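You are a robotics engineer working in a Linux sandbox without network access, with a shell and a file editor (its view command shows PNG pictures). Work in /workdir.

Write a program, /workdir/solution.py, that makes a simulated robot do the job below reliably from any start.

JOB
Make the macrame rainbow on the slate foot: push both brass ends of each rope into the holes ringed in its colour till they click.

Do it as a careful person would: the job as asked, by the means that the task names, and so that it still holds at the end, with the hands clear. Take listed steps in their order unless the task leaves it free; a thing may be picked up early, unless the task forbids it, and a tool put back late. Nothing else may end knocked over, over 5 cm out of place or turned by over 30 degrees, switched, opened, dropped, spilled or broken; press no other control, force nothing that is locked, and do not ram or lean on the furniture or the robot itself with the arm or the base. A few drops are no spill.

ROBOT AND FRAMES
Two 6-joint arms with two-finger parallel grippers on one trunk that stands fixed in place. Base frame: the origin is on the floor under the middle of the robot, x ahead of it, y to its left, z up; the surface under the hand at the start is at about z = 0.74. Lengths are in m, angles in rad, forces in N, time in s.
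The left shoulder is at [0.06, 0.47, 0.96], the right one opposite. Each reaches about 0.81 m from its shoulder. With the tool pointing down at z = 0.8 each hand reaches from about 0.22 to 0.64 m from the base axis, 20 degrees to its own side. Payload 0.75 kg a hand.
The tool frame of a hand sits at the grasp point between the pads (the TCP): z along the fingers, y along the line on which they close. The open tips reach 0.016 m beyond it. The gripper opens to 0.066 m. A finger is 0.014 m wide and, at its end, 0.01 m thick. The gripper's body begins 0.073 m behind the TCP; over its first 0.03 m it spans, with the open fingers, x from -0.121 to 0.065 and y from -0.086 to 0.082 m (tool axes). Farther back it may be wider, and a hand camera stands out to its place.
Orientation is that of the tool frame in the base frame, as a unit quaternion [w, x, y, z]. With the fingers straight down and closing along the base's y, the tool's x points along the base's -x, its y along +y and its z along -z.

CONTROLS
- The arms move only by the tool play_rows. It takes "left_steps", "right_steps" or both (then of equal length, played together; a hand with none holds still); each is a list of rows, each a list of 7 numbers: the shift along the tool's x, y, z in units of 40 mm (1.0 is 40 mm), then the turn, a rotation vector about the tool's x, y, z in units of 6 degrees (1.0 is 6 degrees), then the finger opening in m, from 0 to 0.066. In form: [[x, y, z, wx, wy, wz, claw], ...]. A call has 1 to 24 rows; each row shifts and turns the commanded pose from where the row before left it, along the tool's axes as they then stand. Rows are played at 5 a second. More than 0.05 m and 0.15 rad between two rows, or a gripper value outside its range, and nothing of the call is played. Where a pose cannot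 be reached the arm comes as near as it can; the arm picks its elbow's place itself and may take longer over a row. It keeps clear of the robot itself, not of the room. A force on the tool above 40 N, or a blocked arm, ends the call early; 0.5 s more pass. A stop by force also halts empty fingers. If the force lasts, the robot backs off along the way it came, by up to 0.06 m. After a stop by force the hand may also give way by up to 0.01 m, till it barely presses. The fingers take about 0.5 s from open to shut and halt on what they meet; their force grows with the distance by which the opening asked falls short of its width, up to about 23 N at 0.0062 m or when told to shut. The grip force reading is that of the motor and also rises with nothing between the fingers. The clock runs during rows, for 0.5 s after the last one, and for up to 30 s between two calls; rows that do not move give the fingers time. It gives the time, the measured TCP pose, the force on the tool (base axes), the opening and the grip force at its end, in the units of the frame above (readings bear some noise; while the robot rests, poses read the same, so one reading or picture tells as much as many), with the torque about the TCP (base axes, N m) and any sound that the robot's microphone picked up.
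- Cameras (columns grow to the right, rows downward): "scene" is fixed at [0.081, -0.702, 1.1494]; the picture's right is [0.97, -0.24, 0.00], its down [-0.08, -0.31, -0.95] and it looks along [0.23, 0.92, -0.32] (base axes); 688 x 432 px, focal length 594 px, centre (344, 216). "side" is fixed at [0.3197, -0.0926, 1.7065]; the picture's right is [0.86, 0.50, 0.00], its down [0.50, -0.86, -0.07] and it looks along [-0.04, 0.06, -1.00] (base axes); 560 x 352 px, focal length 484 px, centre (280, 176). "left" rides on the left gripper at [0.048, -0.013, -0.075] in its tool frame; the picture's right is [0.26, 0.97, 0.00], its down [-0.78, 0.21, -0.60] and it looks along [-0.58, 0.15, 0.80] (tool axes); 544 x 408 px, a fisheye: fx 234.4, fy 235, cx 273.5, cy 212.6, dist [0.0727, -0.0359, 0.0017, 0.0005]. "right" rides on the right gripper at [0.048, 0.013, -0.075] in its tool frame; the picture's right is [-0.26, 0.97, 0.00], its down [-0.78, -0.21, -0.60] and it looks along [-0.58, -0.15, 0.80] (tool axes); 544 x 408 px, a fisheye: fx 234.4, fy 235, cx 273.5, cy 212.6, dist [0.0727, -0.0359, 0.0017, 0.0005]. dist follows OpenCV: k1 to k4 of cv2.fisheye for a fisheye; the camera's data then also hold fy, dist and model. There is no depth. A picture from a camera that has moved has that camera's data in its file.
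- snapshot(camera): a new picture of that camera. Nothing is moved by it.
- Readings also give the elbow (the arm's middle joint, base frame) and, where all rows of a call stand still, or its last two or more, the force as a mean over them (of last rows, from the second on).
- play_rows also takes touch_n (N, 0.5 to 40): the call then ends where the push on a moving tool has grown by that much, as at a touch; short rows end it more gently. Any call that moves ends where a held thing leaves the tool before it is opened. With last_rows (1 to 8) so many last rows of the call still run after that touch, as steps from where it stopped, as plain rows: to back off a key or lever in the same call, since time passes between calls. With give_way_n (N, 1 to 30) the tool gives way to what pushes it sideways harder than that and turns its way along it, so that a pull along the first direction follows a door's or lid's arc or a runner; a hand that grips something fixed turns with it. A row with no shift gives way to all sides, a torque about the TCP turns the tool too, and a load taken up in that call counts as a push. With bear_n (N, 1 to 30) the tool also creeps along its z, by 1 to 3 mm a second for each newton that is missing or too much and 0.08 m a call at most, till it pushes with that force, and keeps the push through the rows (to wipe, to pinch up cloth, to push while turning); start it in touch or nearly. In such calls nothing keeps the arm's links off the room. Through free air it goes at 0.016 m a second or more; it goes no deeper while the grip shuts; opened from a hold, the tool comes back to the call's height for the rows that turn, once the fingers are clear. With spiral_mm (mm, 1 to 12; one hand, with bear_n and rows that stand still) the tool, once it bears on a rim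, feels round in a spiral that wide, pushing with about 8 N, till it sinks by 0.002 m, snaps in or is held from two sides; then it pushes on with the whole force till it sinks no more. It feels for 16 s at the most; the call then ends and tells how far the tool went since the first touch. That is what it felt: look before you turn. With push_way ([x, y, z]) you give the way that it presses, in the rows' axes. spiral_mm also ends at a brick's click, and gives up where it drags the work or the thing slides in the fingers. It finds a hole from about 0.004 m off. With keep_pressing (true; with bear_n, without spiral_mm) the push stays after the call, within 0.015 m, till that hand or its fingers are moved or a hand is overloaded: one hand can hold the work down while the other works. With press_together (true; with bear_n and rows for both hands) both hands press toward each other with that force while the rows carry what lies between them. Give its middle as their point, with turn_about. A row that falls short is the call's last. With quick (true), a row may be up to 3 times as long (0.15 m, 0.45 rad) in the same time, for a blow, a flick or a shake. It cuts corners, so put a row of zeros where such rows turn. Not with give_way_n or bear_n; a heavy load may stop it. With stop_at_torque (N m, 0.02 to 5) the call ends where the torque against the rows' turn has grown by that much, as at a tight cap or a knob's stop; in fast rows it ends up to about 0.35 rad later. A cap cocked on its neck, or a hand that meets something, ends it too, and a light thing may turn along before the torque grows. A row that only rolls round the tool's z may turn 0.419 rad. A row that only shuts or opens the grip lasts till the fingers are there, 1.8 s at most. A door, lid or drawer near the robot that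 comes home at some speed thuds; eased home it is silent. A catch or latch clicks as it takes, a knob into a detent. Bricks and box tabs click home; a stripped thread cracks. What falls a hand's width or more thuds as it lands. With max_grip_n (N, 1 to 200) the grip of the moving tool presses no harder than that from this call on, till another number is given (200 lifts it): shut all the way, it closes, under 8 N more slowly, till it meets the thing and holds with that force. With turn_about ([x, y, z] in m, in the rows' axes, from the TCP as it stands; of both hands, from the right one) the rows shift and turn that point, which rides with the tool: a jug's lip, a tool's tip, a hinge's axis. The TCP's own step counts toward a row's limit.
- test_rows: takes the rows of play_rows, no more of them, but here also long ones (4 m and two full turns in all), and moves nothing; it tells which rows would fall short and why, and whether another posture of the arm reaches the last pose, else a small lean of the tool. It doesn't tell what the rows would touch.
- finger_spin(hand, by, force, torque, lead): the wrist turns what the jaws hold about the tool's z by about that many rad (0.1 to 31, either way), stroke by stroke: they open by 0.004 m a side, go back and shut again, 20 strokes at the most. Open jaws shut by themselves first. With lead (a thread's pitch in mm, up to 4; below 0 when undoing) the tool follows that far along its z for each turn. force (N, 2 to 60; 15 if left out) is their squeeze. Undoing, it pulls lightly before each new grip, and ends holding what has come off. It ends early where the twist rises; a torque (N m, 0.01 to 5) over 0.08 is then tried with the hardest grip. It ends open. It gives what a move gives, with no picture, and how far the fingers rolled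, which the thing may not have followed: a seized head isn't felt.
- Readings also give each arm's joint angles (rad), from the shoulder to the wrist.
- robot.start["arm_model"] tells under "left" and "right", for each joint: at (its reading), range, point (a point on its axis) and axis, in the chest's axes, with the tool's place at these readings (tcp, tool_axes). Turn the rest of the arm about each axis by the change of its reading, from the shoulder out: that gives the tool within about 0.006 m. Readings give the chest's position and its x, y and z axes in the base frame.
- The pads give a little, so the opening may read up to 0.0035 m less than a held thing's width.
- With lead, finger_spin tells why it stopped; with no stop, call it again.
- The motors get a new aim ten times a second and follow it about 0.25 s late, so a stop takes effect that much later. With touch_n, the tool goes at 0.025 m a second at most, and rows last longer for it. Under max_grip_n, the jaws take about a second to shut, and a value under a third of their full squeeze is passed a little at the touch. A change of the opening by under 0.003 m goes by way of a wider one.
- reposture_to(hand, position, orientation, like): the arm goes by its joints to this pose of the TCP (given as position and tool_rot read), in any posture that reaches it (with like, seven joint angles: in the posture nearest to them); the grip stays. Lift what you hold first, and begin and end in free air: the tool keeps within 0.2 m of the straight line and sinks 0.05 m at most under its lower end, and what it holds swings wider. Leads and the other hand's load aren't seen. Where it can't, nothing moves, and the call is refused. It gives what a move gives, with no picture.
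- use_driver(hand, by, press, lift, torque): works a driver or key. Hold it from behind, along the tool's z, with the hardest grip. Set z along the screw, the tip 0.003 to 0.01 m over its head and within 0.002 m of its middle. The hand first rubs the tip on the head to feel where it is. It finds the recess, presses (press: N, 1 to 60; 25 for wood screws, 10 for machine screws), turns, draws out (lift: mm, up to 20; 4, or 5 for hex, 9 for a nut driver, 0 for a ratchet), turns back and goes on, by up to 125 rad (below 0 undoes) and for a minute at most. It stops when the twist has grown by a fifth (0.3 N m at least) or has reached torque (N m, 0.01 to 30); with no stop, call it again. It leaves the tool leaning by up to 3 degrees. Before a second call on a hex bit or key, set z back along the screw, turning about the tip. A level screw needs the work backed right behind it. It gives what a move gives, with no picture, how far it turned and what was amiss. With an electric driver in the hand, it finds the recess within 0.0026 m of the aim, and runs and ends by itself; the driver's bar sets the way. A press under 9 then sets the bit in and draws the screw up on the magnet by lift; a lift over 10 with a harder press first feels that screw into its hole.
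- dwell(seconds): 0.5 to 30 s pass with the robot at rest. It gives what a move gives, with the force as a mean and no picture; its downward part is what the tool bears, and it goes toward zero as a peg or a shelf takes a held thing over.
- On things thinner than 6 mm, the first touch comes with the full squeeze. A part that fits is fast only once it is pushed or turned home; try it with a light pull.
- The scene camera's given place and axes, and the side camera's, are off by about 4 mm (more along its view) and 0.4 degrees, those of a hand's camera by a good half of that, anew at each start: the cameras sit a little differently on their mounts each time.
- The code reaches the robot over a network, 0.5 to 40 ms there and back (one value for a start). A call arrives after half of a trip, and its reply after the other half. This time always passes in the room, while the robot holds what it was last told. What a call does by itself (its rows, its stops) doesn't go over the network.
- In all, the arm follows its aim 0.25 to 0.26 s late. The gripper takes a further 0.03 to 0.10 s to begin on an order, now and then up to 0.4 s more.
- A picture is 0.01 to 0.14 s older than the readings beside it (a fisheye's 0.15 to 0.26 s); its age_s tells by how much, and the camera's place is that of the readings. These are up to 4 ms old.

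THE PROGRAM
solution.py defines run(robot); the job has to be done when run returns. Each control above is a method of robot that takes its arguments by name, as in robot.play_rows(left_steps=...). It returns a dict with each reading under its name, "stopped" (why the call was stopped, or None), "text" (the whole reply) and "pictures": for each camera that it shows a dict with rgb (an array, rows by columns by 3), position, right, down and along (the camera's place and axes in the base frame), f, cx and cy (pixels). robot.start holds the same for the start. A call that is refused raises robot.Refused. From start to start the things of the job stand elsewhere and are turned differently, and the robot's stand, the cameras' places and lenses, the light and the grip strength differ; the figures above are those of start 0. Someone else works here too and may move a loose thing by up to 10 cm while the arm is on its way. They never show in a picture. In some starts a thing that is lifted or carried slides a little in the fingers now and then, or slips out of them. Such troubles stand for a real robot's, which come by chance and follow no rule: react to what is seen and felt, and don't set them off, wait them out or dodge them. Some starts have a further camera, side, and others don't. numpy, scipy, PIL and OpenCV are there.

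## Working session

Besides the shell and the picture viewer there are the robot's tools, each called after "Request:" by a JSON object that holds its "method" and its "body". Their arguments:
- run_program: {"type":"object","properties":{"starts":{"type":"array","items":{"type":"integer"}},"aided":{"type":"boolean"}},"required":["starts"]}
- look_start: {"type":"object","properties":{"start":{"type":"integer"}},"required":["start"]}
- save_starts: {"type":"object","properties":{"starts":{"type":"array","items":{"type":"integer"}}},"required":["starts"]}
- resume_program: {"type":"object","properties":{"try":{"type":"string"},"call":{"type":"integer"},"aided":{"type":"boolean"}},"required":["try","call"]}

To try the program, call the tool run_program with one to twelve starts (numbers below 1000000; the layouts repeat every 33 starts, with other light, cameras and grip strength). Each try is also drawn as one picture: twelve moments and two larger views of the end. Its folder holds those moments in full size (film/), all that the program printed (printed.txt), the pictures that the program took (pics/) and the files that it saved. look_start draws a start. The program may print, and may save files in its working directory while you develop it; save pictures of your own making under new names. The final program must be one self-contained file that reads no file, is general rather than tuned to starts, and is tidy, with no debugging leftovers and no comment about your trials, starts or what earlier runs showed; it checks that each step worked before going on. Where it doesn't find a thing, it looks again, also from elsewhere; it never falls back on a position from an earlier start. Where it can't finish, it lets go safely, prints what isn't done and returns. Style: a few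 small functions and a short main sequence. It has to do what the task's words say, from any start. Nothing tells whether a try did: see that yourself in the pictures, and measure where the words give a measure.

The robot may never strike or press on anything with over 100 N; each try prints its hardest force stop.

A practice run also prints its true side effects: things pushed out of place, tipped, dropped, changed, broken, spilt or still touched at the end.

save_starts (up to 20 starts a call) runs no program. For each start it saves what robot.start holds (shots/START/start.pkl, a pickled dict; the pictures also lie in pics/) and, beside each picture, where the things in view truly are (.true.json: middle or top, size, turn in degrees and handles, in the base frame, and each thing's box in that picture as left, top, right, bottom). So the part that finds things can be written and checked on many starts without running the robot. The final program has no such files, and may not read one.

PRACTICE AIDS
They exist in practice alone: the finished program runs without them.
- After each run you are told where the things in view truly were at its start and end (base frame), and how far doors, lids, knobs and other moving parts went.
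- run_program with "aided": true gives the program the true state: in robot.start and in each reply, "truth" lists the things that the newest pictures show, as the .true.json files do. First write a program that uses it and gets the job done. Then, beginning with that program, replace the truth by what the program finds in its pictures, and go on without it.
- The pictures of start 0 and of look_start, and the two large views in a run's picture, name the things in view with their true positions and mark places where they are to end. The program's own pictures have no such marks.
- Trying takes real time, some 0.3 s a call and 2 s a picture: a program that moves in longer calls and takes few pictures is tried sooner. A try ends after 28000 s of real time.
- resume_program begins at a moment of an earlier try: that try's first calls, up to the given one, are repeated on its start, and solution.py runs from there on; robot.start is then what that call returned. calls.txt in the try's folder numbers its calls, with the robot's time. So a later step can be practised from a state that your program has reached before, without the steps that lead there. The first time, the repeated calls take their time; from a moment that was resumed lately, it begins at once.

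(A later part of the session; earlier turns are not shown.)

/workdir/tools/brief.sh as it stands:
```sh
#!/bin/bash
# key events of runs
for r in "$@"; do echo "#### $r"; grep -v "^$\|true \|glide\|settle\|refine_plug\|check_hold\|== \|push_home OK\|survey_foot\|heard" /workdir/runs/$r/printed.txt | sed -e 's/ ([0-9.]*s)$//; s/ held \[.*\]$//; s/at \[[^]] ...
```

Request:
{"method": "run_program", "body": {"starts": [0,5,8,20], "aided": true}}

```text
start 0: the program ran to its end; ended at 72 s after 65 calls; force stops 0; side effects: none; picture: runs/024_start0/film.png
truly, at the start (base frame, m): blue rope middle [0.357, -0.038, 0.747]; blue rope brass end middle [0.352, 0.025, 0.748], turned -15.0 degrees; blue rope brass end middle [0.391, 0.016, 0.748], turned 168.0 degrees; yellow rope middle [0.242, -0.026, 0.757]; yellow rope brass end middle [0.26, 0.057, 0.748], turned -114.0 degrees; yellow rope brass end middle [0.305, 0.031, 0.748], turned 157.0 degrees; red rope middle [0.247, -0.117, 0.753]; red rope brass end middle [0.198, -0.015, 0.748], turned -154.0 degrees; red rope brass end middle [0.264, -0.019, 0.748], turned 178.0 degrees; rainbow picture card middle [0.504, 0.179, 0.803], turned -79.0 degrees; slate rainbow foot middle [0.508, -0.08, 0.756], turned -107.0 degrees; maroon cord middle [0.616, 0.048, 0.741]; white cord middle [0.616, -0.238, 0.741]
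truly, at the end (base frame, m): blue rope middle [0.357, -0.038, 0.747]; blue rope brass end middle [0.352, 0.025, 0.748], turned -18.0 degrees; blue rope brass end middle [0.391, 0.016, 0.748], turned 167.0 degrees; yellow rope middle [0.25, -0.025, 0.759]; yellow rope brass end middle [0.277, 0.053, 0.748], turned -28.0 degrees; yellow rope brass end middle [0.309, 0.032, 0.749], turned -48.0 degrees; red rope middle [0.247, -0.123, 0.753]; red rope brass end middle [0.221, -0.018, 0.748], turned -38.0 degrees; red rope brass end middle [0.265, -0.025, 0.748], turned 176.0 degrees; slate rainbow foot middle [0.508, -0.08, 0.756], turned -107.0 degrees; white cord middle [0.616, -0.238, 0.741]; rainbow picture card middle [0.504, 0.179, 0.803], turned -79.0 degrees




















































































































































































































































































































































































































































































































































































































































































































































































































































































































































































































































































































































































































































































































































































































































































































































































































































































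

























































































































































































































































































































































































































































































































































































































































































































































































































































SEATED {'blue': set(), 'yellow': set(), 'red': set()}

start 5: the program ran to its end; ended at 49 s after 43 calls; force stops 1, the hardest at 44 N; side effects: none; picture: runs/024_start5/film.png
truly, at the start (base frame, m): blue rope middle [0.395, -0.128, 0.747]; blue rope brass end middle [0.351, -0.082, 0.748], turned 24.0 degrees; blue rope brass end middle [0.388, -0.065, 0.748], turned -154.0 degrees; yellow rope middle [0.29, -0.044, 0.747]; yellow rope brass end middle [0.277, 0.042, 0.748], turned -17.0 degrees; yellow rope brass end middle [0.316, 0.034, 0.748], turned 170.0 degrees; red rope middle [0.219, -0.093, 0.747]; red rope brass end middle [0.199, 0.009, 0.748], turned 8.0 degrees; red rope brass end middle [0.238, 0.014, 0.748], turned -173.0 degrees; rainbow picture card middle [0.466, 0.168, 0.803], turned -96.0 degrees; slate rainbow foot middle [0.488, -0.136, 0.756], turned -96.0 degrees; maroon cord middle [0.616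, 0.048, 0.741]; white cord middle [0.616, -0.238, 0.741]
truly, at the end (base frame, m): blue rope middle [0.395, -0.128, 0.747]; blue rope brass end middle [0.351, -0.082, 0.748], turned 24.0 degrees; blue rope brass end middle [0.388, -0.065, 0.748], turned -154.0 degrees; yellow rope middle [0.284, -0.027, 0.747]; yellow rope brass end middle [0.256, 0.061, 0.748], turned -3.0 degrees; yellow rope brass end middle [0.324, 0.049, 0.748], turned 164.0 degrees; red rope middle [0.218, -0.093, 0.747]; red rope brass end middle [0.199, 0.009, 0.748], turned 9.0 degrees; red rope brass end middle [0.233, 0.013, 0.748], turned 11.0 degrees; rainbow picture card middle [0.466, 0.168, 0.803], turned -96.0 degrees; slate rainbow foot middle [0.488, -0.136, 0.756], turned -96.0 degrees; maroon cord middle [0.616, 0.048, 0.741]; white cord middle [0.616, -0.238, 0.741]



















































































































































































































































































































































































































































































































































































































































































































































































































































































































































































































































































































































































































































































































































































































































































































































































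


























































































































































































































































































































































































































































































































































































































































































































































































































































































































































SEATED {'blue': set(), 'yellow': set(), 'red': set()}

start 8: the program ran to its end; ended at 381 s after 282 calls; force stops 0; side effects: none; picture: runs/024_start8/film.png
truly, at the start (base frame, m): blue rope middle [0.353, -0.089, 0.747]; blue rope brass end middle [0.333, -0.028, 0.748], turned -117.0 degrees; blue rope brass end middle [0.373, -0.028, 0.748], turned -179.0 degrees; yellow rope middle [0.331, -0.036, 0.752]; yellow rope brass end middle [0.311, 0.045, 0.748], turned 3.0 degrees; yellow rope brass end middle [0.351, 0.047, 0.748], turned -177.0 degrees; red rope middle [0.258, -0.115, 0.747]; red rope brass end middle [0.203, -0.025, 0.748], turned 22.0 degrees; red rope brass end middle [0.24, -0.011, 0.748], turned -160.0 degrees; rainbow picture card middle [0.488, 0.177, 0.803], turned -107.0 degrees; slate rainbow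 foot middle [0.461, -0.093, 0.756], turned -99.0 degrees; maroon cord middle [0.616, 0.048, 0.741]; white cord middle [0.616, -0.238, 0.741]
truly, at the end (base frame, m): blue rope middle [0.354, -0.088, 0.747]; blue rope brass end middle [0.333, -0.028, 0.748], turned -177.0 degrees; blue rope brass end middle [0.374, -0.027, 0.748], turned -179.0 degrees; yellow rope middle [0.448, -0.096, 0.857]; yellow rope brass end middle [0.443, -0.157, 0.778], turned -12.0 degrees; yellow rope brass end middle [0.466, -0.032, 0.778], turned 28.0 degrees; red rope middle [0.464, -0.094, 0.877]; red rope brass end middle [0.439, -0.184, 0.779], turned 19.0 degrees; red rope brass end middle [0.47, -0.004, 0.778], turned -3.0 degrees; slate rainbow foot middle [0.454, -0.094, 0.756], turned -100.0 degrees; maroon cord middle [0.616, 0.048, 0.741]; rainbow picture card middle [0.488, 0.177, 0.803], turned -107.0 degrees; white cord middle [0.616, -0.238, 0.741]























































































































































































































































































































































































































































































































































































































































































































































































































































































































































































































































































































































































































































































































































































































































































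


















































































































































































































































































































































































































































































































































































































































































































































































































































































































































































































































SEATED {'blue': set(), 'yellow': {1, -1}, 'red': {1, -1}}

start 20: the program ran to its end; ended at 356 s after 263 calls; force stops 0; side effects: none; picture: runs/024_start20/film.png
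truly, at the start (base frame, m): blue rope middle [0.44, -0.282, 0.747]; blue rope brass end middle [0.398, -0.234, 0.748], turned 21.0 degrees; blue rope brass end middle [0.435, -0.219, 0.748], turned -156.0 degrees; yellow rope middle [0.405, -0.133, 0.747]; yellow rope brass end middle [0.411, -0.049, 0.748], turned -27.0 degrees; yellow rope brass end middle [0.449, -0.061, 0.748], turned 165.0 degrees; red rope middle [0.294, -0.116, 0.747]; red rope brass end middle [0.291, -0.01, 0.748], turned -7.0 degrees; red rope brass end middle [0.33, -0.017, 0.748], turned 170.0 degrees; rainbow picture card middle [0.49, 0.101, 0.803], turned -72.0 degrees; slate rainbow foot middle [0.558, -0.161, 0.756], turned -89.0 degrees; maroon cord middle [0.666, -0.052, 0.741]; white cord middle [0.666, -0.338, 0.741]
truly, at the end (base frame, m): blue rope middle [0.44, -0.282, 0.747]; blue rope brass end middle [0.398, -0.234, 0.748], turned 23.0 degrees; blue rope brass end middle [0.435, -0.219, 0.748], turned -156.0 degrees; yellow rope middle [0.552, -0.162, 0.858]; yellow rope brass end middle [0.554, -0.225, 0.778], turned -1.0 degrees; yellow rope brass end middle [0.552, -0.098, 0.778], turned 22.0 degrees; red rope middle [0.56, -0.161, 0.877]; red rope brass end middle [0.554, -0.254, 0.778], turned 29.0 degrees; red rope brass end middle [0.552, -0.07, 0.778], turned 3.0 degrees; slate rainbow foot middle [0.553, -0.162, 0.756], turned -89.0 degrees; maroon cord middle [0.666, -0.052, 0.741]; rainbow picture card middle [0.49, 0.101, 0.803], turned -72.0 degrees; white cord middle [0.666, -0.338, 0.741]




















































































































































































































































































































































































































































































































































































































































































































































































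





















































































































































































































































































































































































































































































































































































































































































































































































































































































































































































































































































































































































































































































































































































































































































































































































































































































































































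SEATED {'blue': set(), 'yellow': {1, -1}, 'red': {1, -1}}
```

```bash
cd /workdir; tools/brief.sh $(ls runs | grep ^024) | grep -v "bear F\|pick_up held"
```

```text
#### 024_start0
[25 23s v7] plan_grasp red (foot [-0.25 -0.018 -0.025]) ax [-0.03 1. -0. ] z [-0.18 0.46 -0.87] .023 wrist 1 side 1
red rope: the hole is out of reach
[52 58s v12] plan_grasp none
red rope: no end of the rope can be gripped
[65 72s v16] plan_grasp none
red rope: no end of the rope can be gripped
SEATED {'blue': set(), 'yellow': set(), 'red': set()}
#### 024_start20
[29 29s v8] plan_grasp red (foot [-0.229 0.139 -0.023]) ax [ 0.18 0.98 -0.03] z [ 0.1 0.43 -0.9 ] .030 wrist 1 side 1
[49 58s v13] carry heading -0
[77 96s v16] enter_hole probe 0.0 depth 3.5 tip [ 1.6 91.8 -3.5]
[82 106s v16] press True depth 13.8
[105 132s v20] plan_grasp red (foot [-0.058 0.034 -0.012]) ax [-0.64 0.09 -0.77] z [ 0.38 0.03 -0.92] .030 wrist 1 side -1
[120 153s v22] carry heading -0
[132 172s v23] enter_hole probe 0.0 depth 4.8 tip [ 1.2 -92.2 -4.8]
[137 182s v23] press True depth 14.1
[155 201s v27] plan_grasp yellow (foot [-0.149 0.103 -0.024]) ax [0.11 0.99 0.01] z [ 0.06 0.48 -0.88] .030 wrist 1 side -1
[175 230s v32] carry heading -4
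[183 243s v33] enter_hole probe 0.0 depth -0.7 tip [ 3.4 -62.4 0.7]
[197 262s v35] enter_hole probe 2.5 depth -0.5 tip [ 5.6 -62.3 0.5]
[208 277s v37] enter_hole probe -2.5 depth 5.8 tip [ -2.1 -63.9 -5.8]
[213 287s v37] press True depth 12.4
[235 312s v41] plan_grasp yellow (foot [-0.047 -0.016 -0.007]) ax [-0.34 -0.13 -0.93] z [ 0.67 -0.09 -0.74] .030 wrist 1 side 1
[248 330s v43] carry heading 24
[254 339s v44] enter_hole probe 0.0 depth 4.3 tip [ 1.2 64.4 -4.3]
[259 349s v44] press True depth 13.8
blue rope: no clear way for the hand
blue rope: no clear way for the hand
blue rope: no clear way for the hand
SEATED {'blue': set(), 'yellow': {1, -1}, 'red': {1, -1}}
#### 024_start5
[25 23s v7] plan_grasp red (foot [-0.265 0.111 -0.018]) ax [-0.08 1. -0.04] z [-0.5 0.4 -0.77] .023 wrist 1 side 1
red rope: the fingers did not close on the ferrule
 [42 48.6 play_rows] {'stopped': 'stopped in row 1 (right hand): the force on the tool passed its limit at 44 N (the readings are from after the stop)
 [43 49.3 reposture_to] {'stops so far': '1, the hardest at 44 N'}
Traceback (most recent call last):
 File "solution.py", line 1146, in run
 try: _run(G['robot'])
 ~~~~^^^^^^^^^^^^
 File "solution.py", line 1041, in run
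 let_go(arm)
 ~~~~~~^^^^^
 File "solution.py", line 1018, in let_go
 arm.grip(min(max(RELEASE_OPENING, arm.width + 0.004), WIDE_OPEN))
 ~~~~~~~~^^^^^^^^^^^^^^^^^^^^^^^^^^^^^^^^^^^^^^^^^^^^^^^^^^^^^^^^^
 File "solution.py", line 698, in grip
 self.play(still=3)
 ~~~~~~~~~^^^^^^^^^
 File "solution.py", line 670, in play
 raise Trouble("the arm fell short: " + (reply["stopped"] or "out of reach"))
<run_path>.Trouble: the arm fell short: stopped in row 1 (right hand): the force on the tool passed its limit at 44 N (the readings are from after the
SEATED {'blue': set(), 'yellow': set(), 'red': set()}
#### 024_start8
[25 22s v7] plan_grasp red (foot [-0.228 0.038 -0.022]) ax [-0.33 0.94 0.05] z [-0.3 0.43 -0.85] .030 wrist 1 side 1
[45 50s v12] carry heading 4
[62 76s v14] enter_hole probe 0.0 depth -1.0 tip [ 1.3 94. 1. ]
[75 93s v16] enter_hole probe 2.5 depth -0.9 tip [ 3.4 95.5 0.9]
[91 115s v18] enter_hole probe -2.5 depth 5.6 tip [-2. 92.1 -5.6]
[96 125s v18] press True depth 13.5
[113 145s v21] plan_grasp red (foot [-0.052 0.037 -0.011]) ax [-0.56 0.24 -0.8 ] z [ 0.45 0.05 -0.89] .030 wrist 1 side -1
[130 168s v23] carry heading -0
[153 199s v26] enter_hole probe 0.0 depth 7.0 tip [ 1. -91.9 -7. ]
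[158 209s v26] press True depth 15.8
[174 226s v29] plan_grasp yellow (foot [-0.166 0.105 -0.024]) ax [-0.04 1. 0.01] z [-0.04 0.48 -0.88] .030 wrist 1 side -1
[199 261s v34] carry heading -4
[206 271s v35] enter_hole probe 0.0 depth 7.1 tip [ 0.4 -64.2 -7.1]
[211 281s v35] press True depth 15.1
[229 301s v38] plan_grasp yellow (foot [-0.047 -0.014 -0.007]) ax [-0.39 0.04 -0.92] z [ 0.5 -0.1 -0.86] .030 wrist 1 side 1
[244 320s v40] carry heading 36
[272 359s v43] enter_hole probe 0.0 depth 6.1 tip [-0.7 63.1 -6.1]
[278 374s v43] press True depth 17.8
blue rope: no clear way for the hand
blue rope: no clear way for the hand
blue rope: no clear way for the hand
SEATED {'blue': set(), 'yellow': {1, -1}, 'red': {1, -1}}
```

```bash
cd /workdir && ls && cat mk.sh && wc -l src/*.py dev/*.py && cat src/p1.py
```

```text
__pycache__
dev
mk.sh
pics
rs.sh
runs
shots
solution.py
src
start0
tools
view
#!/bin/bash
# usage: mk.sh True|False [extra python line]
cd /workdir; (cat src/p?.py; echo; echo "AIDED=$1"; cat dev/dbg.py; echo "$2") > solution.py; python -m py_compile solution.py && echo built
  332 src/p1.py
  150 src/p2.py
  282 src/p3.py
  277 src/p4.py
  110 dev/dbg.py
   21 dev/e1.py
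   15 dev/e2.py
   15 dev/e3.py
   18 dev/e4.py
   18 dev/e5.py
    8 dev/e6.py
   14 dev/e7.py
    8 dev/e8.py
   57 dev/lib0.py
   75 dev/lib1.py
   62 dev/vis1.py
 1462 total
"""Plug the three ropes of a macrame rainbow into its slate foot, innermost first.

The right hand does the work, guided by its own camera. Every sight of the foot also
calibrates the arm, whose readings alone are too coarse for a 6 mm pin.
"""
import cv2
import numpy as np
from scipy import ndimage
from scipy.spatial import cKDTree
from scipy.spatial.transform import Rotation

# The work. The foot's frame lies in the middle of its top, with y along the row of holes.
TABLE, FOOT_TOP = 0.74, 0.772
FOOT_HALF = np.array([0.0375, 0.13, 0.016])
HOLE_OFFSET = {"blue": 0.036, "yellow": 0.064, "red": 0.092}
RING_RADIUS = 0.012
# A plug is placed by the middle of its ferrule and the direction of its pin.
FERRULE_RADIUS, FERRULE_HALF, PIN_RADIUS, PIN_TIP, ROPE_RADIUS = 0.0075, 0.013, 0.003, 0.027, 0.006

# The right arm.
SHOULDER = np.array([0.06, -0.47, 0.96])
UPPER_ARM, FOREARM, HAND, ELBOW_BEND = 0.30594, 0.3, 0.1997, 0.1974
JOINT_LOW = np.array([-3.054, -1.815, 0.035, -3.054, -1.833, -3.054])
JOINT_HIGH = np.array([3.054, 1.222, 3.107, 3.054, 2.199, 3.054])
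FINGER_TIP, WIDE_OPEN = 0.0165, 0.066
X, Y, Z = np.eye(3)


# ---------------------------------------------------------------- geometry

def unit(v):
    return v / (np.linalg.norm(v, axis=-1, keepdims=True) + 1e-12)


def pose(position=(0, 0, 0), axes=np.eye(3)):
    result = np.eye(4)
    result[:3, :3], result[:3, 3] = axes, position
    return result


def turn(vector):
    return cv2.Rodrigues(np.asarray(vector, float))[0]


def twist(six):
    return pose(six[:3], turn(six[3:]))


def twist_between(first, second):
    step = np.linalg.solve(first, second)
    return np.r_[step[:3, 3], Rotation.from_matrix(step[:3, :3]).as_rotvec()]


def to_world(frame, points):
    return points @ frame[:3, :3].T + frame[:3, 3]


def to_local(frame, points):
    return (points - frame[:3, 3]) @ frame[:3, :3]


def leaning(heading, tilt):
    """Tool axes with the fingers tilted from straight down towards a heading, camera below."""
    return turn(Z * heading) @ turn(Y * (np.pi - tilt))


def grid(*ticks):
    return np.stack(np.meshgrid(*ticks, indexing="ij"), -1).reshape(-1, len(ticks))


def slopes(function, at, step=1e-5):
    """The derivative of a function, with one last axis for its arguments."""
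    base = function(at)
    return np.stack([(function(at + step * d) - base) / step for d in np.eye(len(at))], -1)


def forward(q):
    plane = turn(Z * q[0])
    forearm = plane @ turn(Y * (q[1] + q[2]))
    tool = forearm @ turn(Z * q[3]) @ turn(Y * q[4]) @ turn(Z * q[5])
    upper = plane @ turn(Y * (q[1] + ELBOW_BEND))
    return pose(SHOULDER + upper[:, 2] * UPPER_ARM + forearm[:, 2] * FOREARM + tool[:, 2] * HAND, tool)


def inverse(tool, wrist=1):
    """Joint angles for a tool pose with the wrist bent one way (1) or the other (-1), or None."""
    reach = tool[:3, 3] - tool[:3, 2] * HAND - SHOULDER
    length = np.linalg.norm(reach)
    if not 0.15 < length < UPPER_ARM + FOREARM - 0.002:
        return None
    azimuth, pitch = np.arctan2(reach[1], reach[0]), np.arccos(reach[2] / length)
    upper = pitch - np.arccos((UPPER_ARM ** 2 + length ** 2 - FOREARM ** 2) / (2 * UPPER_ARM * length))
    fore = pitch + np.arccos((FOREARM ** 2 + length ** 2 - UPPER_ARM ** 2) / (2 * FOREARM * length))
    m = (turn(Z * azimuth) @ turn(Y * fore)).T @ tool[:3, :3]
    q = np.array([azimuth, upper - ELBOW_BEND, fore - upper + ELBOW_BEND,
                  np.arctan2(wrist * m[1, 2], wrist * m[0, 2]), wrist * np.arccos(np.clip(m[2, 2], -1, 1)),
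                  np.arctan2(wrist * m[2, 1], -wrist * m[2, 0])])
    return q if np.all((q > JOINT_LOW) & (q < JOINT_HIGH)) else None


def finger_points(opening, side):
    """Points on one wedge-shaped finger, in the tool frame."""
    back, across, out = grid(np.r_[0:0.03:0.005, 0.03:0.091:0.012], [0, 0.5, 1], [0, 1]).T
    top = np.interp(back, [0, 0.055, 0.066], [0.008, 0.018, 0.029])
    bottom = np.interp(back, [0, 0.07], [-0.002, -0.029])
    thickness = np.where(out, np.interp(back, [0, 0.017, 0.06], [0.002, 0.01, 0.028]), 0.1 * back)
    return np.c_[bottom + across * (top - bottom), side * (opening / 2 + thickness), FINGER_TIP - back]


# ---------------------------------------------------------------- pictures

def above(values, level, softness):
    return 0.5 + 0.5 * np.tanh((values - level) / (2 * softness))


def sample(image, pixels):
    """An image's values at pixel positions of any shape; zero outside."""
    flat = np.nan_to_num(pixels.reshape(-1, 2)).astype(np.float32)
    rows = np.resize(flat, (len(flat) // 1000 + 1, 1000, 2))
    return cv2.remap(image, rows, None, cv2.INTER_LINEAR).ravel()[:len(flat)].reshape(pixels.shape[:-1])


class View:
    """A picture of the hand camera, with its pose and how much each pixel looks like each material."""

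    def __init__(self, picture, seat, opening):
        self.picture, self.pose = picture, np.eye(4)
        r, g, b = cv2.split(cv2.GaussianBlur(picture["rgb"].astype(np.float32), (0, 0), 0.6))
        clear = cv2.circle(np.zeros_like(r), (round(picture["cx"]), round(picture["cy"])), 258, 1, -1)
        for side in (-1, 1):
            finger = self.project(to_local(seat, finger_points(opening, side)))
            cv2.fillConvexPoly(clear, cv2.convexHull(finger.round().astype(np.int32)), 0)
        warm, golden = np.log((r + 6) / (g + 6)), np.log((g + 6) / (b + 6))
        red = above(warm - np.maximum(golden - 0.3, 0), 0.45, 0.06)
        self.wood_level = wood_level = np.median(golden[(clear > 0) & (golden > 0.18) & (golden < 0.5)])
        self.goldness = cv2.morphologyEx(np.clip(golden, wood_level, 0.9) * (1 - red) + wood_level * red,
                                         cv2.MORPH_CLOSE, np.ones((3, 3)))
        gold = above(self.goldness, wood_level + 0.2, 0.04)
        grey = above(-golden, -0.2, 0.05) * above(-abs(warm), -0.25, 0.04)
        looks = {"red": red, "yellow": gold, "blue": above(-warm, 0.2, 0.05), "grey": grey,
                 "slate": above(-golden, -0.12, 0.05) * above(-g, -135, 10), "white": grey * above(g, 135, 10),
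                 "wood": above(golden, 0.2, 0.04) * above(g, 55, 8), "anything": 1}
        self.like = {material: clear * look for material, look in looks.items()}
        dark = above(-r, -95, 10)
        # For each kind of edge: what lies inside, what lies outside, and what drops across it.
        self.edges = {"red": (self.like["red"], grey, r - g), "blue": (self.like["blue"], grey, b - r),
                      "yellow": (self.like["yellow"], grey, (r + g) / 2 - b),
                      "slate": (self.like["slate"], self.like["wood"], -r),
                      "brass": (gold, 1 - gold, -b), "finger": (dark, 1 - dark, -r)}

    def project(self, points):
        """Pixels of points given in the camera's frame."""
        lens, off_axis = self.picture, np.hypot(points[..., 0], points[..., 1]) + 1e-9
        angle = np.minimum(np.arctan2(off_axis, points[..., 2]), 1.5)
        scale = angle * np.polyval([*lens["dist"][::-1], 1], angle * angle) / off_axis
        return points[..., :2] * scale[..., None] * (lens["f"], lens["fy"]) + (lens["cx"] + 0.4, lens["cy"] + 0.4)

    def pixels(self, points):
        return self.project(to_local(self.pose, points))

    def shows(self, material, points):
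        return sample(self.like[material], self.pixels(points))


def find_edges(view, pixels, normals, materials, width):
    """How far out along each normal the edge of its material lies, and whether there is one."""
    steps = np.arange(-width - 2, width + 2.1, 0.5)
    lines = pixels[:, None] + normals[:, None] * steps[:, None]
    offsets, found = np.zeros(len(pixels)), np.zeros(len(pixels), bool)
    for material in set(materials):
        mine = materials == material
        inside, outside, level = (sample(image, lines[mine]) for image in view.edges[material])
        agrees = inside[:, :-8] * outside[:, 8:]
        drop = np.maximum(level[:, 3:-5] - level[:, 5:-3], 0)
        best = (agrees * drop * np.exp(-0.5 * (steps[4:-4] / width) ** 2))[:, 1:-1].argmax(1) + 1
        row = np.arange(len(best))
        before, peak, after = drop[row, best - 1], drop[row, best], drop[row, best + 1]
        between = np.clip(0.5 * (before - after) / np.minimum(before - 2 * peak + after, -1e-3), -1, 1)
        offsets[mine] = steps[4:-4][best] + 0.5 * between
        found[mine] = (agrees[row, best] > 0.35) & (peak > 4)
    return offsets, found


def fit_outline(view, outline, materials, prior, widest):
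    """Fit a model to the picture's edges, searching ever more narrowly.

    outline(x) gives three rows of points in the camera's frame: on the model's outline, a
    little along it, and a little inside it. Returns x, its covariance and which points fit.
    """
    x, information = np.zeros(len(prior)), np.linalg.inv(prior)
    for width in [w for w in (30, 20, 12, 8, 5) if w <= widest] + [3, 2]:
        pixels, along, inside = view.project(outline(x))
        normals = unit((along - pixels)[:, ::-1] * (1, -1))
        normals *= np.sign(((pixels - inside) * normals).sum(1))[:, None]
        offsets, found = find_edges(view, pixels, normals, materials, width)
        jacobian = slopes(lambda at: (view.project(outline(at)[0]) * normals).sum(1), x)
        start, spread = x, max(0.5, width / 4)
        for _ in range(5):
            miss = jacobian @ (x - start) - offsets
            weights = found / (spread ** 2 + miss ** 2) / 4
            covariance = np.linalg.inv(jacobian.T @ (jacobian * weights[:, None]) + information)
            x = x - covariance @ (jacobian.T @ (weights * miss) + information @ x)
    return x, covariance, found & (abs(miss) < 1)


# ---------------------------------------------------------------- the foot

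def foot_outline(eye):
    """The rings and the foot's silhouette as seen from a place, both in the foot's frame."""
    rows, materials = [], []
    for colour, offset in HOLE_OFFSET.items():
        for side, angle in grid([-1, 1], np.arange(20) * np.pi / 10):
            out = np.array([np.cos(angle), np.sin(angle), 0])
            rows.append([side * offset * Y + RING_RADIUS * out + 0.0004 * Z, np.cross(out, Z), -out])
            materials.append(colour)
    eye, bevelled = eye + FOOT_HALF[2] * Z, FOOT_HALF - (0.0002, 0, 0.001)
    for axis in range(3):
        for signs in grid([-1, 1], [-1, 1]):
            corner = np.insert(signs, axis, 0)
            if np.sum(eye * corner > FOOT_HALF) == 1:
                for t in np.arange(0.006 - FOOT_HALF[axis], FOOT_HALF[axis] - 0.004, 0.008):
                    direction = np.eye(3)[axis]
                    rows.append([corner * bevelled + t * direction - FOOT_HALF[2] * Z, direction, -corner])
                    materials.append("slate")
    points, along, inward = np.swapaxes(rows, 0, 1)
    return np.array([points, points + 1e-4 * along, points + 1e-3 * inward]), np.array(materials)


def fingertip_outline():
    """The outline of the wide-open fingertips as the hand camera sees it, in the tool frame."""
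    corners = np.array([(11, 9.9, 0.2), (8.2, 0.4, 17), (-1.9, 0.2, 16.2), (-8.4, 2, -0.9)]) / 1000 + Y * WIDE_OPEN / 2
    rows = []
    for path in (corners, corners * (1, -1, 1)):
        for start, end in zip(path, path[1:]):
            for t in np.linspace(0.2, 0.8, 7):
                point = start + t * (end - start)
                rows.append([point, point + 0.01 * (end - start), point + 0.05 * (path.mean(0) - point)])
    return np.swapaxes(rows, 0, 1)


def search_foot(view):
    """Where the row of rings best matches the picture: (x, y, yaw) and the match, 0 to 1."""
    xs, ys = np.arange(0.25, 0.72, 0.003), np.arange(-0.5, 0.3, 0.003)
    plane = grid(xs, ys, [FOOT_TOP]).reshape(len(xs), len(ys), 3)
    seen = {m: cv2.blur(view.shows(m, plane), (5, 5)) for m in (*HOLE_OFFSET, "slate")}
    marks = [(c, 0, s * d) for c, d in HOLE_OFFSET.items() for s in (-1, 1)]
    marks += [("slate", x, y) for x, y in grid([-0.025, 0.025], [-0.1, 0, 0.1])] + [("slate", 0, 0)]
    best = (None, 0)
    for yaw in np.radians(np.arange(-90, 90, 3)):
        rings, slate = 0, 0
        for material, x, y in marks:
            shift = (turn(Z * yaw) @ (x, y, 0))[:2] / 0.003
            moved = np.roll(seen[material], -shift.round().astype(int), (0, 1))
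            rings, slate = (rings, slate + moved / 7) if material == "slate" else (rings + moved / 6, slate)
        match = rings * slate
        i, j = np.unravel_index(match.argmax(), match.shape)
        if match[i, j] > best[1]:
            best = (np.array([xs[i], ys[j], yaw]), match[i, j])
    return best


class Calibration:
    """A Kalman filter over the joint offsets, the camera's seat, the hand's passing error and the foot."""
    JOINTS, SEAT, PASSING, FOOT = slice(0, 6), slice(6, 12), slice(12, 18), slice(18, 21)
    PASSING_SPREAD = np.repeat([0.0012, 0.006], 3)

    def __init__(self, mount):
        self.mount, self.x, self.q = mount, np.zeros(21), np.zeros(6)
        self.cov = np.diag(np.r_[[0.03] * 6, [0.0023] * 3, [0.003] * 3, self.PASSING_SPREAD, [1] * 3] ** 2)

    def hand(self, q, x=None):
        x = self.x if x is None else x
        return forward(q + x[self.JOINTS]) @ twist(x[self.PASSING])

    def seat(self, x=None):
        return self.mount @ twist((self.x if x is None else x)[self.SEAT])

    def foot(self, x=None):
        place = (self.x if x is None else x)[self.FOOT]
        return pose((*place[:2], FOOT_TOP), turn(Z * place[2]))

    def joints_for(self, tool, wrist):
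        q = inverse(tool @ np.linalg.inv(twist(self.x[self.PASSING])), wrist)
        return None if q is None else q - self.x[self.JOINTS]

    def seat_known(self):
        return np.trace(self.cov[6:9, 6:9]) < 0.0012 ** 2

    def foot_known(self):
        return self.cov[18, 18] < 0.5

    def moved_to(self, q):
        """The passing error is forgotten as the arm moves."""
        keep = np.ones(21)
        keep[self.PASSING] = np.exp(-0.05 - np.linalg.norm(q - self.q))
        self.x, self.cov, self.q = self.x * keep, self.cov * np.outer(keep, keep), q
        self.cov[self.PASSING, self.PASSING] += np.diag((1 - keep[self.PASSING] ** 2) * self.PASSING_SPREAD ** 2)

    def doubt_foot(self, distance):
        self.cov[self.FOOT, self.FOOT] += np.diag(np.array([distance, distance, 6 * distance]) ** 2)

    def place_foot(self, place):
        self.x[self.FOOT] = place
        self.cov[self.FOOT, :] = self.cov[:, self.FOOT] = 0
        self.doubt_foot(0.03)

    def learn(self, view, camera, points, materials, slack):
        """Update from the outline of a thing, camera(x) being the camera's pose in that thing's frame."""
        expected = camera(self.x)
        jacobian = slopes(lambda x: twist_between(expected, camera(x)), self.x)
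        prior = jacobian @ self.cov @ jacobian.T
        widest = 8 + 300 * np.sqrt(np.trace(prior[:3, :3])) / np.linalg.norm(expected[:3, 3])
        shift, posterior, fits = fit_outline(
            view, lambda x: to_local(expected @ twist(x), points), materials, prior, widest)
        if fits.sum() >= 25 and np.sum(fits & (materials != "slate")) >= 10:
            gain = self.cov @ jacobian.T @ np.linalg.inv(prior)
            for _ in range(2):
                self.x = self.x + gain @ twist_between(camera(self.x), expected @ twist(shift))
            self.cov = self.cov - (1 - slack) * gain @ (prior - posterior) @ gain.T
        view.pose = self.hand(self.q) @ self.seat()
        return fits

    def sight_fingers(self, view):
        points = fingertip_outline()
        self.learn(view, self.seat, points, np.full(points.shape[1], "finger"), 0.02)

    def sight_foot(self, view):
        """Returns how many of the 20 points on each of the six rings fit the picture."""
        def camera(x):
            return np.linalg.solve(self.foot(x), self.hand(self.q, x) @ self.seat(x))

        return self.learn(view, camera, *foot_outline(camera(self.x)[:3, 3]), 0)[:120].reshape(6, 20).sum(1)
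```

```bash
cd /workdir && cat src/p2.py
```

```text
# ---------------------------------------------------------------- the plugs

class Plug:
    def __init__(self, centre, axis, colour=None, score=0):
        self.centre, self.axis, self.colour, self.score = centre, unit(axis), colour, score

    def seen_from(self, frame):
        return Plug(to_local(frame, self.centre), self.axis @ frame[:3, :3], self.colour, self.score)

    def carried_by(self, frame):
        return self.seen_from(np.linalg.inv(frame))

    def tip(self):
        return self.centre + PIN_TIP * self.axis

    def frame(self, sideways):
        x = unit(np.cross(sideways, self.axis))
        return pose(self.centre, np.column_stack([x, np.cross(self.axis, x), self.axis]))

    def distance(self, points, behind=FERRULE_HALF):
        """How far points lie from the plug's centre line."""
        along = np.clip((points - self.centre) @ self.axis, -behind, PIN_TIP)
        return np.linalg.norm(points - self.centre - along[:, None] * self.axis, axis=1)


# Test points on a plug's silhouette, in mm: place along the axis, place sideways, bulge of an end
# face seen obliquely, and the outward normal (along, sideways). Ferrule, shoulders, pin, tip.
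SILHOUETTE = np.array([(t, s * 7.5, 0, 0, s) for t in (-10, 0, 10) for s in (-1, 1)]
                      + [(13, s * 5.8, 4.8, 1, 0) for s in (-1, 1)]
                      + [(23, s * 3, 0, 0, s) for s in (-1, 1)] + [(24, 0, 0, 1, 0)])


def match_plugs(view, centres, axes, margin):
    """For guessed plugs: how well their outline fits, which rope follows, and how much this view counts."""
    ray = unit(centres - view.pose[:3, 3])
    cosine = np.sum(axes * ray, 1)[:, None]
    sine, along = np.sqrt(1 - cosine ** 2), unit(axes - cosine * ray)
    origin = view.pixels(centres)
    steps = np.stack([view.pixels(centres + 0.01 * way) - view.pixels(centres - 0.01 * way)
                      for way in (along, np.cross(ray, along))], 1) / 20

    def at(image, t, w):
        return sample(image, origin[:, None] + np.stack(np.broadcast_arrays(t, w), -1) @ steps)

    t, w, bulge, normal_t, normal_w = SILHOUETTE.T
    t = t * sine + bulge * abs(cosine) + 3 * (w == 0)
    inner, outer = (at(view.goldness, t + m * normal_t, w + m * normal_w) for m in (-margin - 0.5, margin))
    edges = np.clip((inner - outer) / (0.5 * (inner - view.wood_level) + 0.1), 0.03, 1)
    pin = np.prod(edges[:, 8:], 1) ** (1 / 3)
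    body = at(view.like["yellow"], np.array([-9, -9, 0, 0, 9, 9]) * sine, np.tile([-4, 4], 3)).mean(1)
    fit = np.sqrt(pin * body) * (0.5 * edges[:, :6].mean(1) + 0.25 * edges[:, 6:8].mean(1) + 0.25 * pin)
    behind = -13 * sine - 7.5 * abs(cosine) - np.array([1, 1, 4, 4]) - margin
    ropes = np.stack([at(view.like[colour], behind, np.tile([-2.5, 2.5], 2)).mean(1) for colour in HOLE_OFFSET], 1)
    nearness = 0.2 / np.linalg.norm(centres - view.pose[:3, 3], axis=1)
    return fit, ropes, (nearness * sine[:, 0] * at(view.like["anything"], t, w).mean(1) ** 2) ** 2


def score_plugs(views, centres, axes, margin):
    """The views' joint vote on guessed plugs, and each guess's colour."""
    matches = [match_plugs(view, centres, axes, margin) for view in views]
    total = sum(count for _, _, count in matches) + 0.1
    ropes = sum(rope * count[:, None] for _, rope, count in matches) / total[:, None]
    score = sum(fit * count for fit, _, count in matches) / total * (0.5 + 0.5 * ropes.max(1))
    lowest = centres[:, 2] - np.maximum(FERRULE_RADIUS * np.hypot(*axes.T[:2]) + FERRULE_HALF * abs(axes[:, 2]),
                                        -PIN_TIP * axes[:, 2])
    lying = np.exp(-((lowest - TABLE) / 0.003) ** 2 - (axes[:, 2] / 0.1) ** 2)
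    return score * (1 + 0.06 * lying) - 30 * np.maximum(TABLE - 0.001 - lowest, 0), ropes.argmax(1)


def refine_plug(views, plug, spread=0.003):
    """Improve a guess by drawing ever tighter clouds of guesses round the best ones."""
    random = np.random.default_rng(0)
    cloud = np.r_[plug.centre, plug.axis] + random.normal(size=(400, 6)) * np.repeat([spread, 0.15], 3)
    for margin in (2.5, 2.5, 2, 2, 1.5, 1.5, 1.5, 1.5):
        cloud[:, 3:] = unit(cloud[:, 3:])
        best = cloud[np.argsort(-score_plugs(views, cloud[:, :3], cloud[:, 3:], margin)[0])[:40]]
        cloud = random.multivariate_normal(best.mean(0), 1.5 * np.cov(best.T), 400)
    centre, axis = best[:, :3].mean(0), unit(best[:, 3:].mean(0))
    scores, colours = score_plugs(views, centre[None], axis[None], 1.5)
    return Plug(centre, axis, list(HOLE_OFFSET)[colours[0]], scores[0])


def find_plugs(views, least=0.5):
    """The plugs with a bare pin that these views show, the surest first."""
    cells = grid(np.arange(0.12, 0.68, 0.004), np.arange(-0.55, 0.25, 0.004), TABLE + np.arange(0.0075, 0.13, 0.006))
    golden = seen = 0
    for view in views:
        pixels = view.pixels(cells)
        golden = golden + sample(cv2.blur(view.like["yellow"], (5, 5)), pixels)
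        seen = seen + sample(view.like["anything"], pixels)
    cells = cells[(golden > 1.3) & (golden > 0.6 * seen)]
    number = np.arange(200)
    rise, angle = (number + 0.5) / 140 - 1, number * np.pi * (3 - np.sqrt(5))
    ways = np.c_[np.sqrt(1 - rise ** 2) * np.cos(angle), np.sqrt(1 - rise ** 2) * np.sin(angle), rise]
    hint = np.zeros((len(cells), len(ways)))
    for view in views:
        body, pin, beyond = (view.shows("yellow", cells[:, None] + t * ways) for t in (-0.01, 0.019, 0.034))
        hint += body * pin * (1 - beyond)
    cell, way = np.unravel_index(np.argsort(-hint, axis=None)[:30000], hint.shape)
    centres, axes = cells[cell], ways[way]
    scores = score_plugs(views, centres, axes, 3)[0]
    plugs = []
    while len(scores) and scores.max() > 0.6 * least and len(plugs) < 16:
        best = scores.argmax()
        plugs.append(refine_plug(views, Plug(centres[best], axes[best])))
        scores[(np.linalg.norm(centres - centres[best], axis=1) < 0.014) & (axes @ axes[best] > 0.5)] = 0
    found = []
    for plug in sorted(plugs, key=lambda p: -p.score):
        if plug.score > least and all(np.linalg.norm(plug.centre - p.centre) > 0.014 for p in found):
            found.append(plug)
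    return found


def plug_outline(plug):
    """The outline of a plug given in the camera's frame, seen from about its side."""
    side = unit(np.cross(plug.axis, plug.centre))
    near = np.cross(plug.axis, side)
    rows = []
    # Rims: place along the axis, radius, the end they face, and the angles at which they show.
    for t, radius, end, angles in ((PIN_TIP, 0.0018, 1, (-40, -15, 15, 40)),
                                   (FERRULE_HALF, 0.0068, 1, (-66, -56, -46, -38, 38, 46, 56, 66)),
                                   (-FERRULE_HALF, 0.0068, -1, (-75, -66, 66, 75))):
        middle = plug.centre + t * plug.axis
        bulge = end * np.sign(plug.axis @ middle) * near
        rows += [[middle + radius * (np.cos(a) * bulge + np.sin(a) * side), np.cos(a) * side - np.sin(a) * bulge,
                  -end * plug.axis] for a in np.radians(angles)]
    for radius, places in ((FERRULE_RADIUS, np.linspace(-0.0115, 0.0115, 20)), (PIN_RADIUS, np.linspace(0.016, 0.024, 5))):
        rows += [[plug.centre + t * plug.axis + s * radius * side, plug.axis, -s * side] for t in places for s in (-1, 1)]
    points, along, inward = np.swapaxes(rows, 0, 1)
    return np.array([points, points + 1e-4 * along, points + 1e-3 * inward])


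def measure_held(view, seat, guess):
    """The plug between the fingers, in the tool frame; its score is the share of its outline that fits."""
    def moved(x):
        return Plug(guess.centre * (1, 0, 1) + x[:3], turn((x[3], x[4], 0)) @ (guess.axis * (1, 0, 1)), guess.colour)

    materials = np.full(plug_outline(guess).shape[1], "brass")
    prior = np.diag(np.array([0.002, 0.0005, 0.002, 0.03, 0.12]) ** 2)
    options = []
    for slide, pitch in grid([0, -0.004, 0.004], [0, -0.14, 0.14]):
        start = np.r_[slide * guess.axis, 0, pitch]
        x, _, fits = fit_outline(view, lambda x: plug_outline(moved(start + x).seen_from(seat)), materials, prior, 8)
        options.append((fits.mean(), start + x))
    best = max(share for share, _ in options)
    plug = moved(np.median([x for share, x in options if share > best - 0.03], 0))
    plug.score = best
    return plug
```

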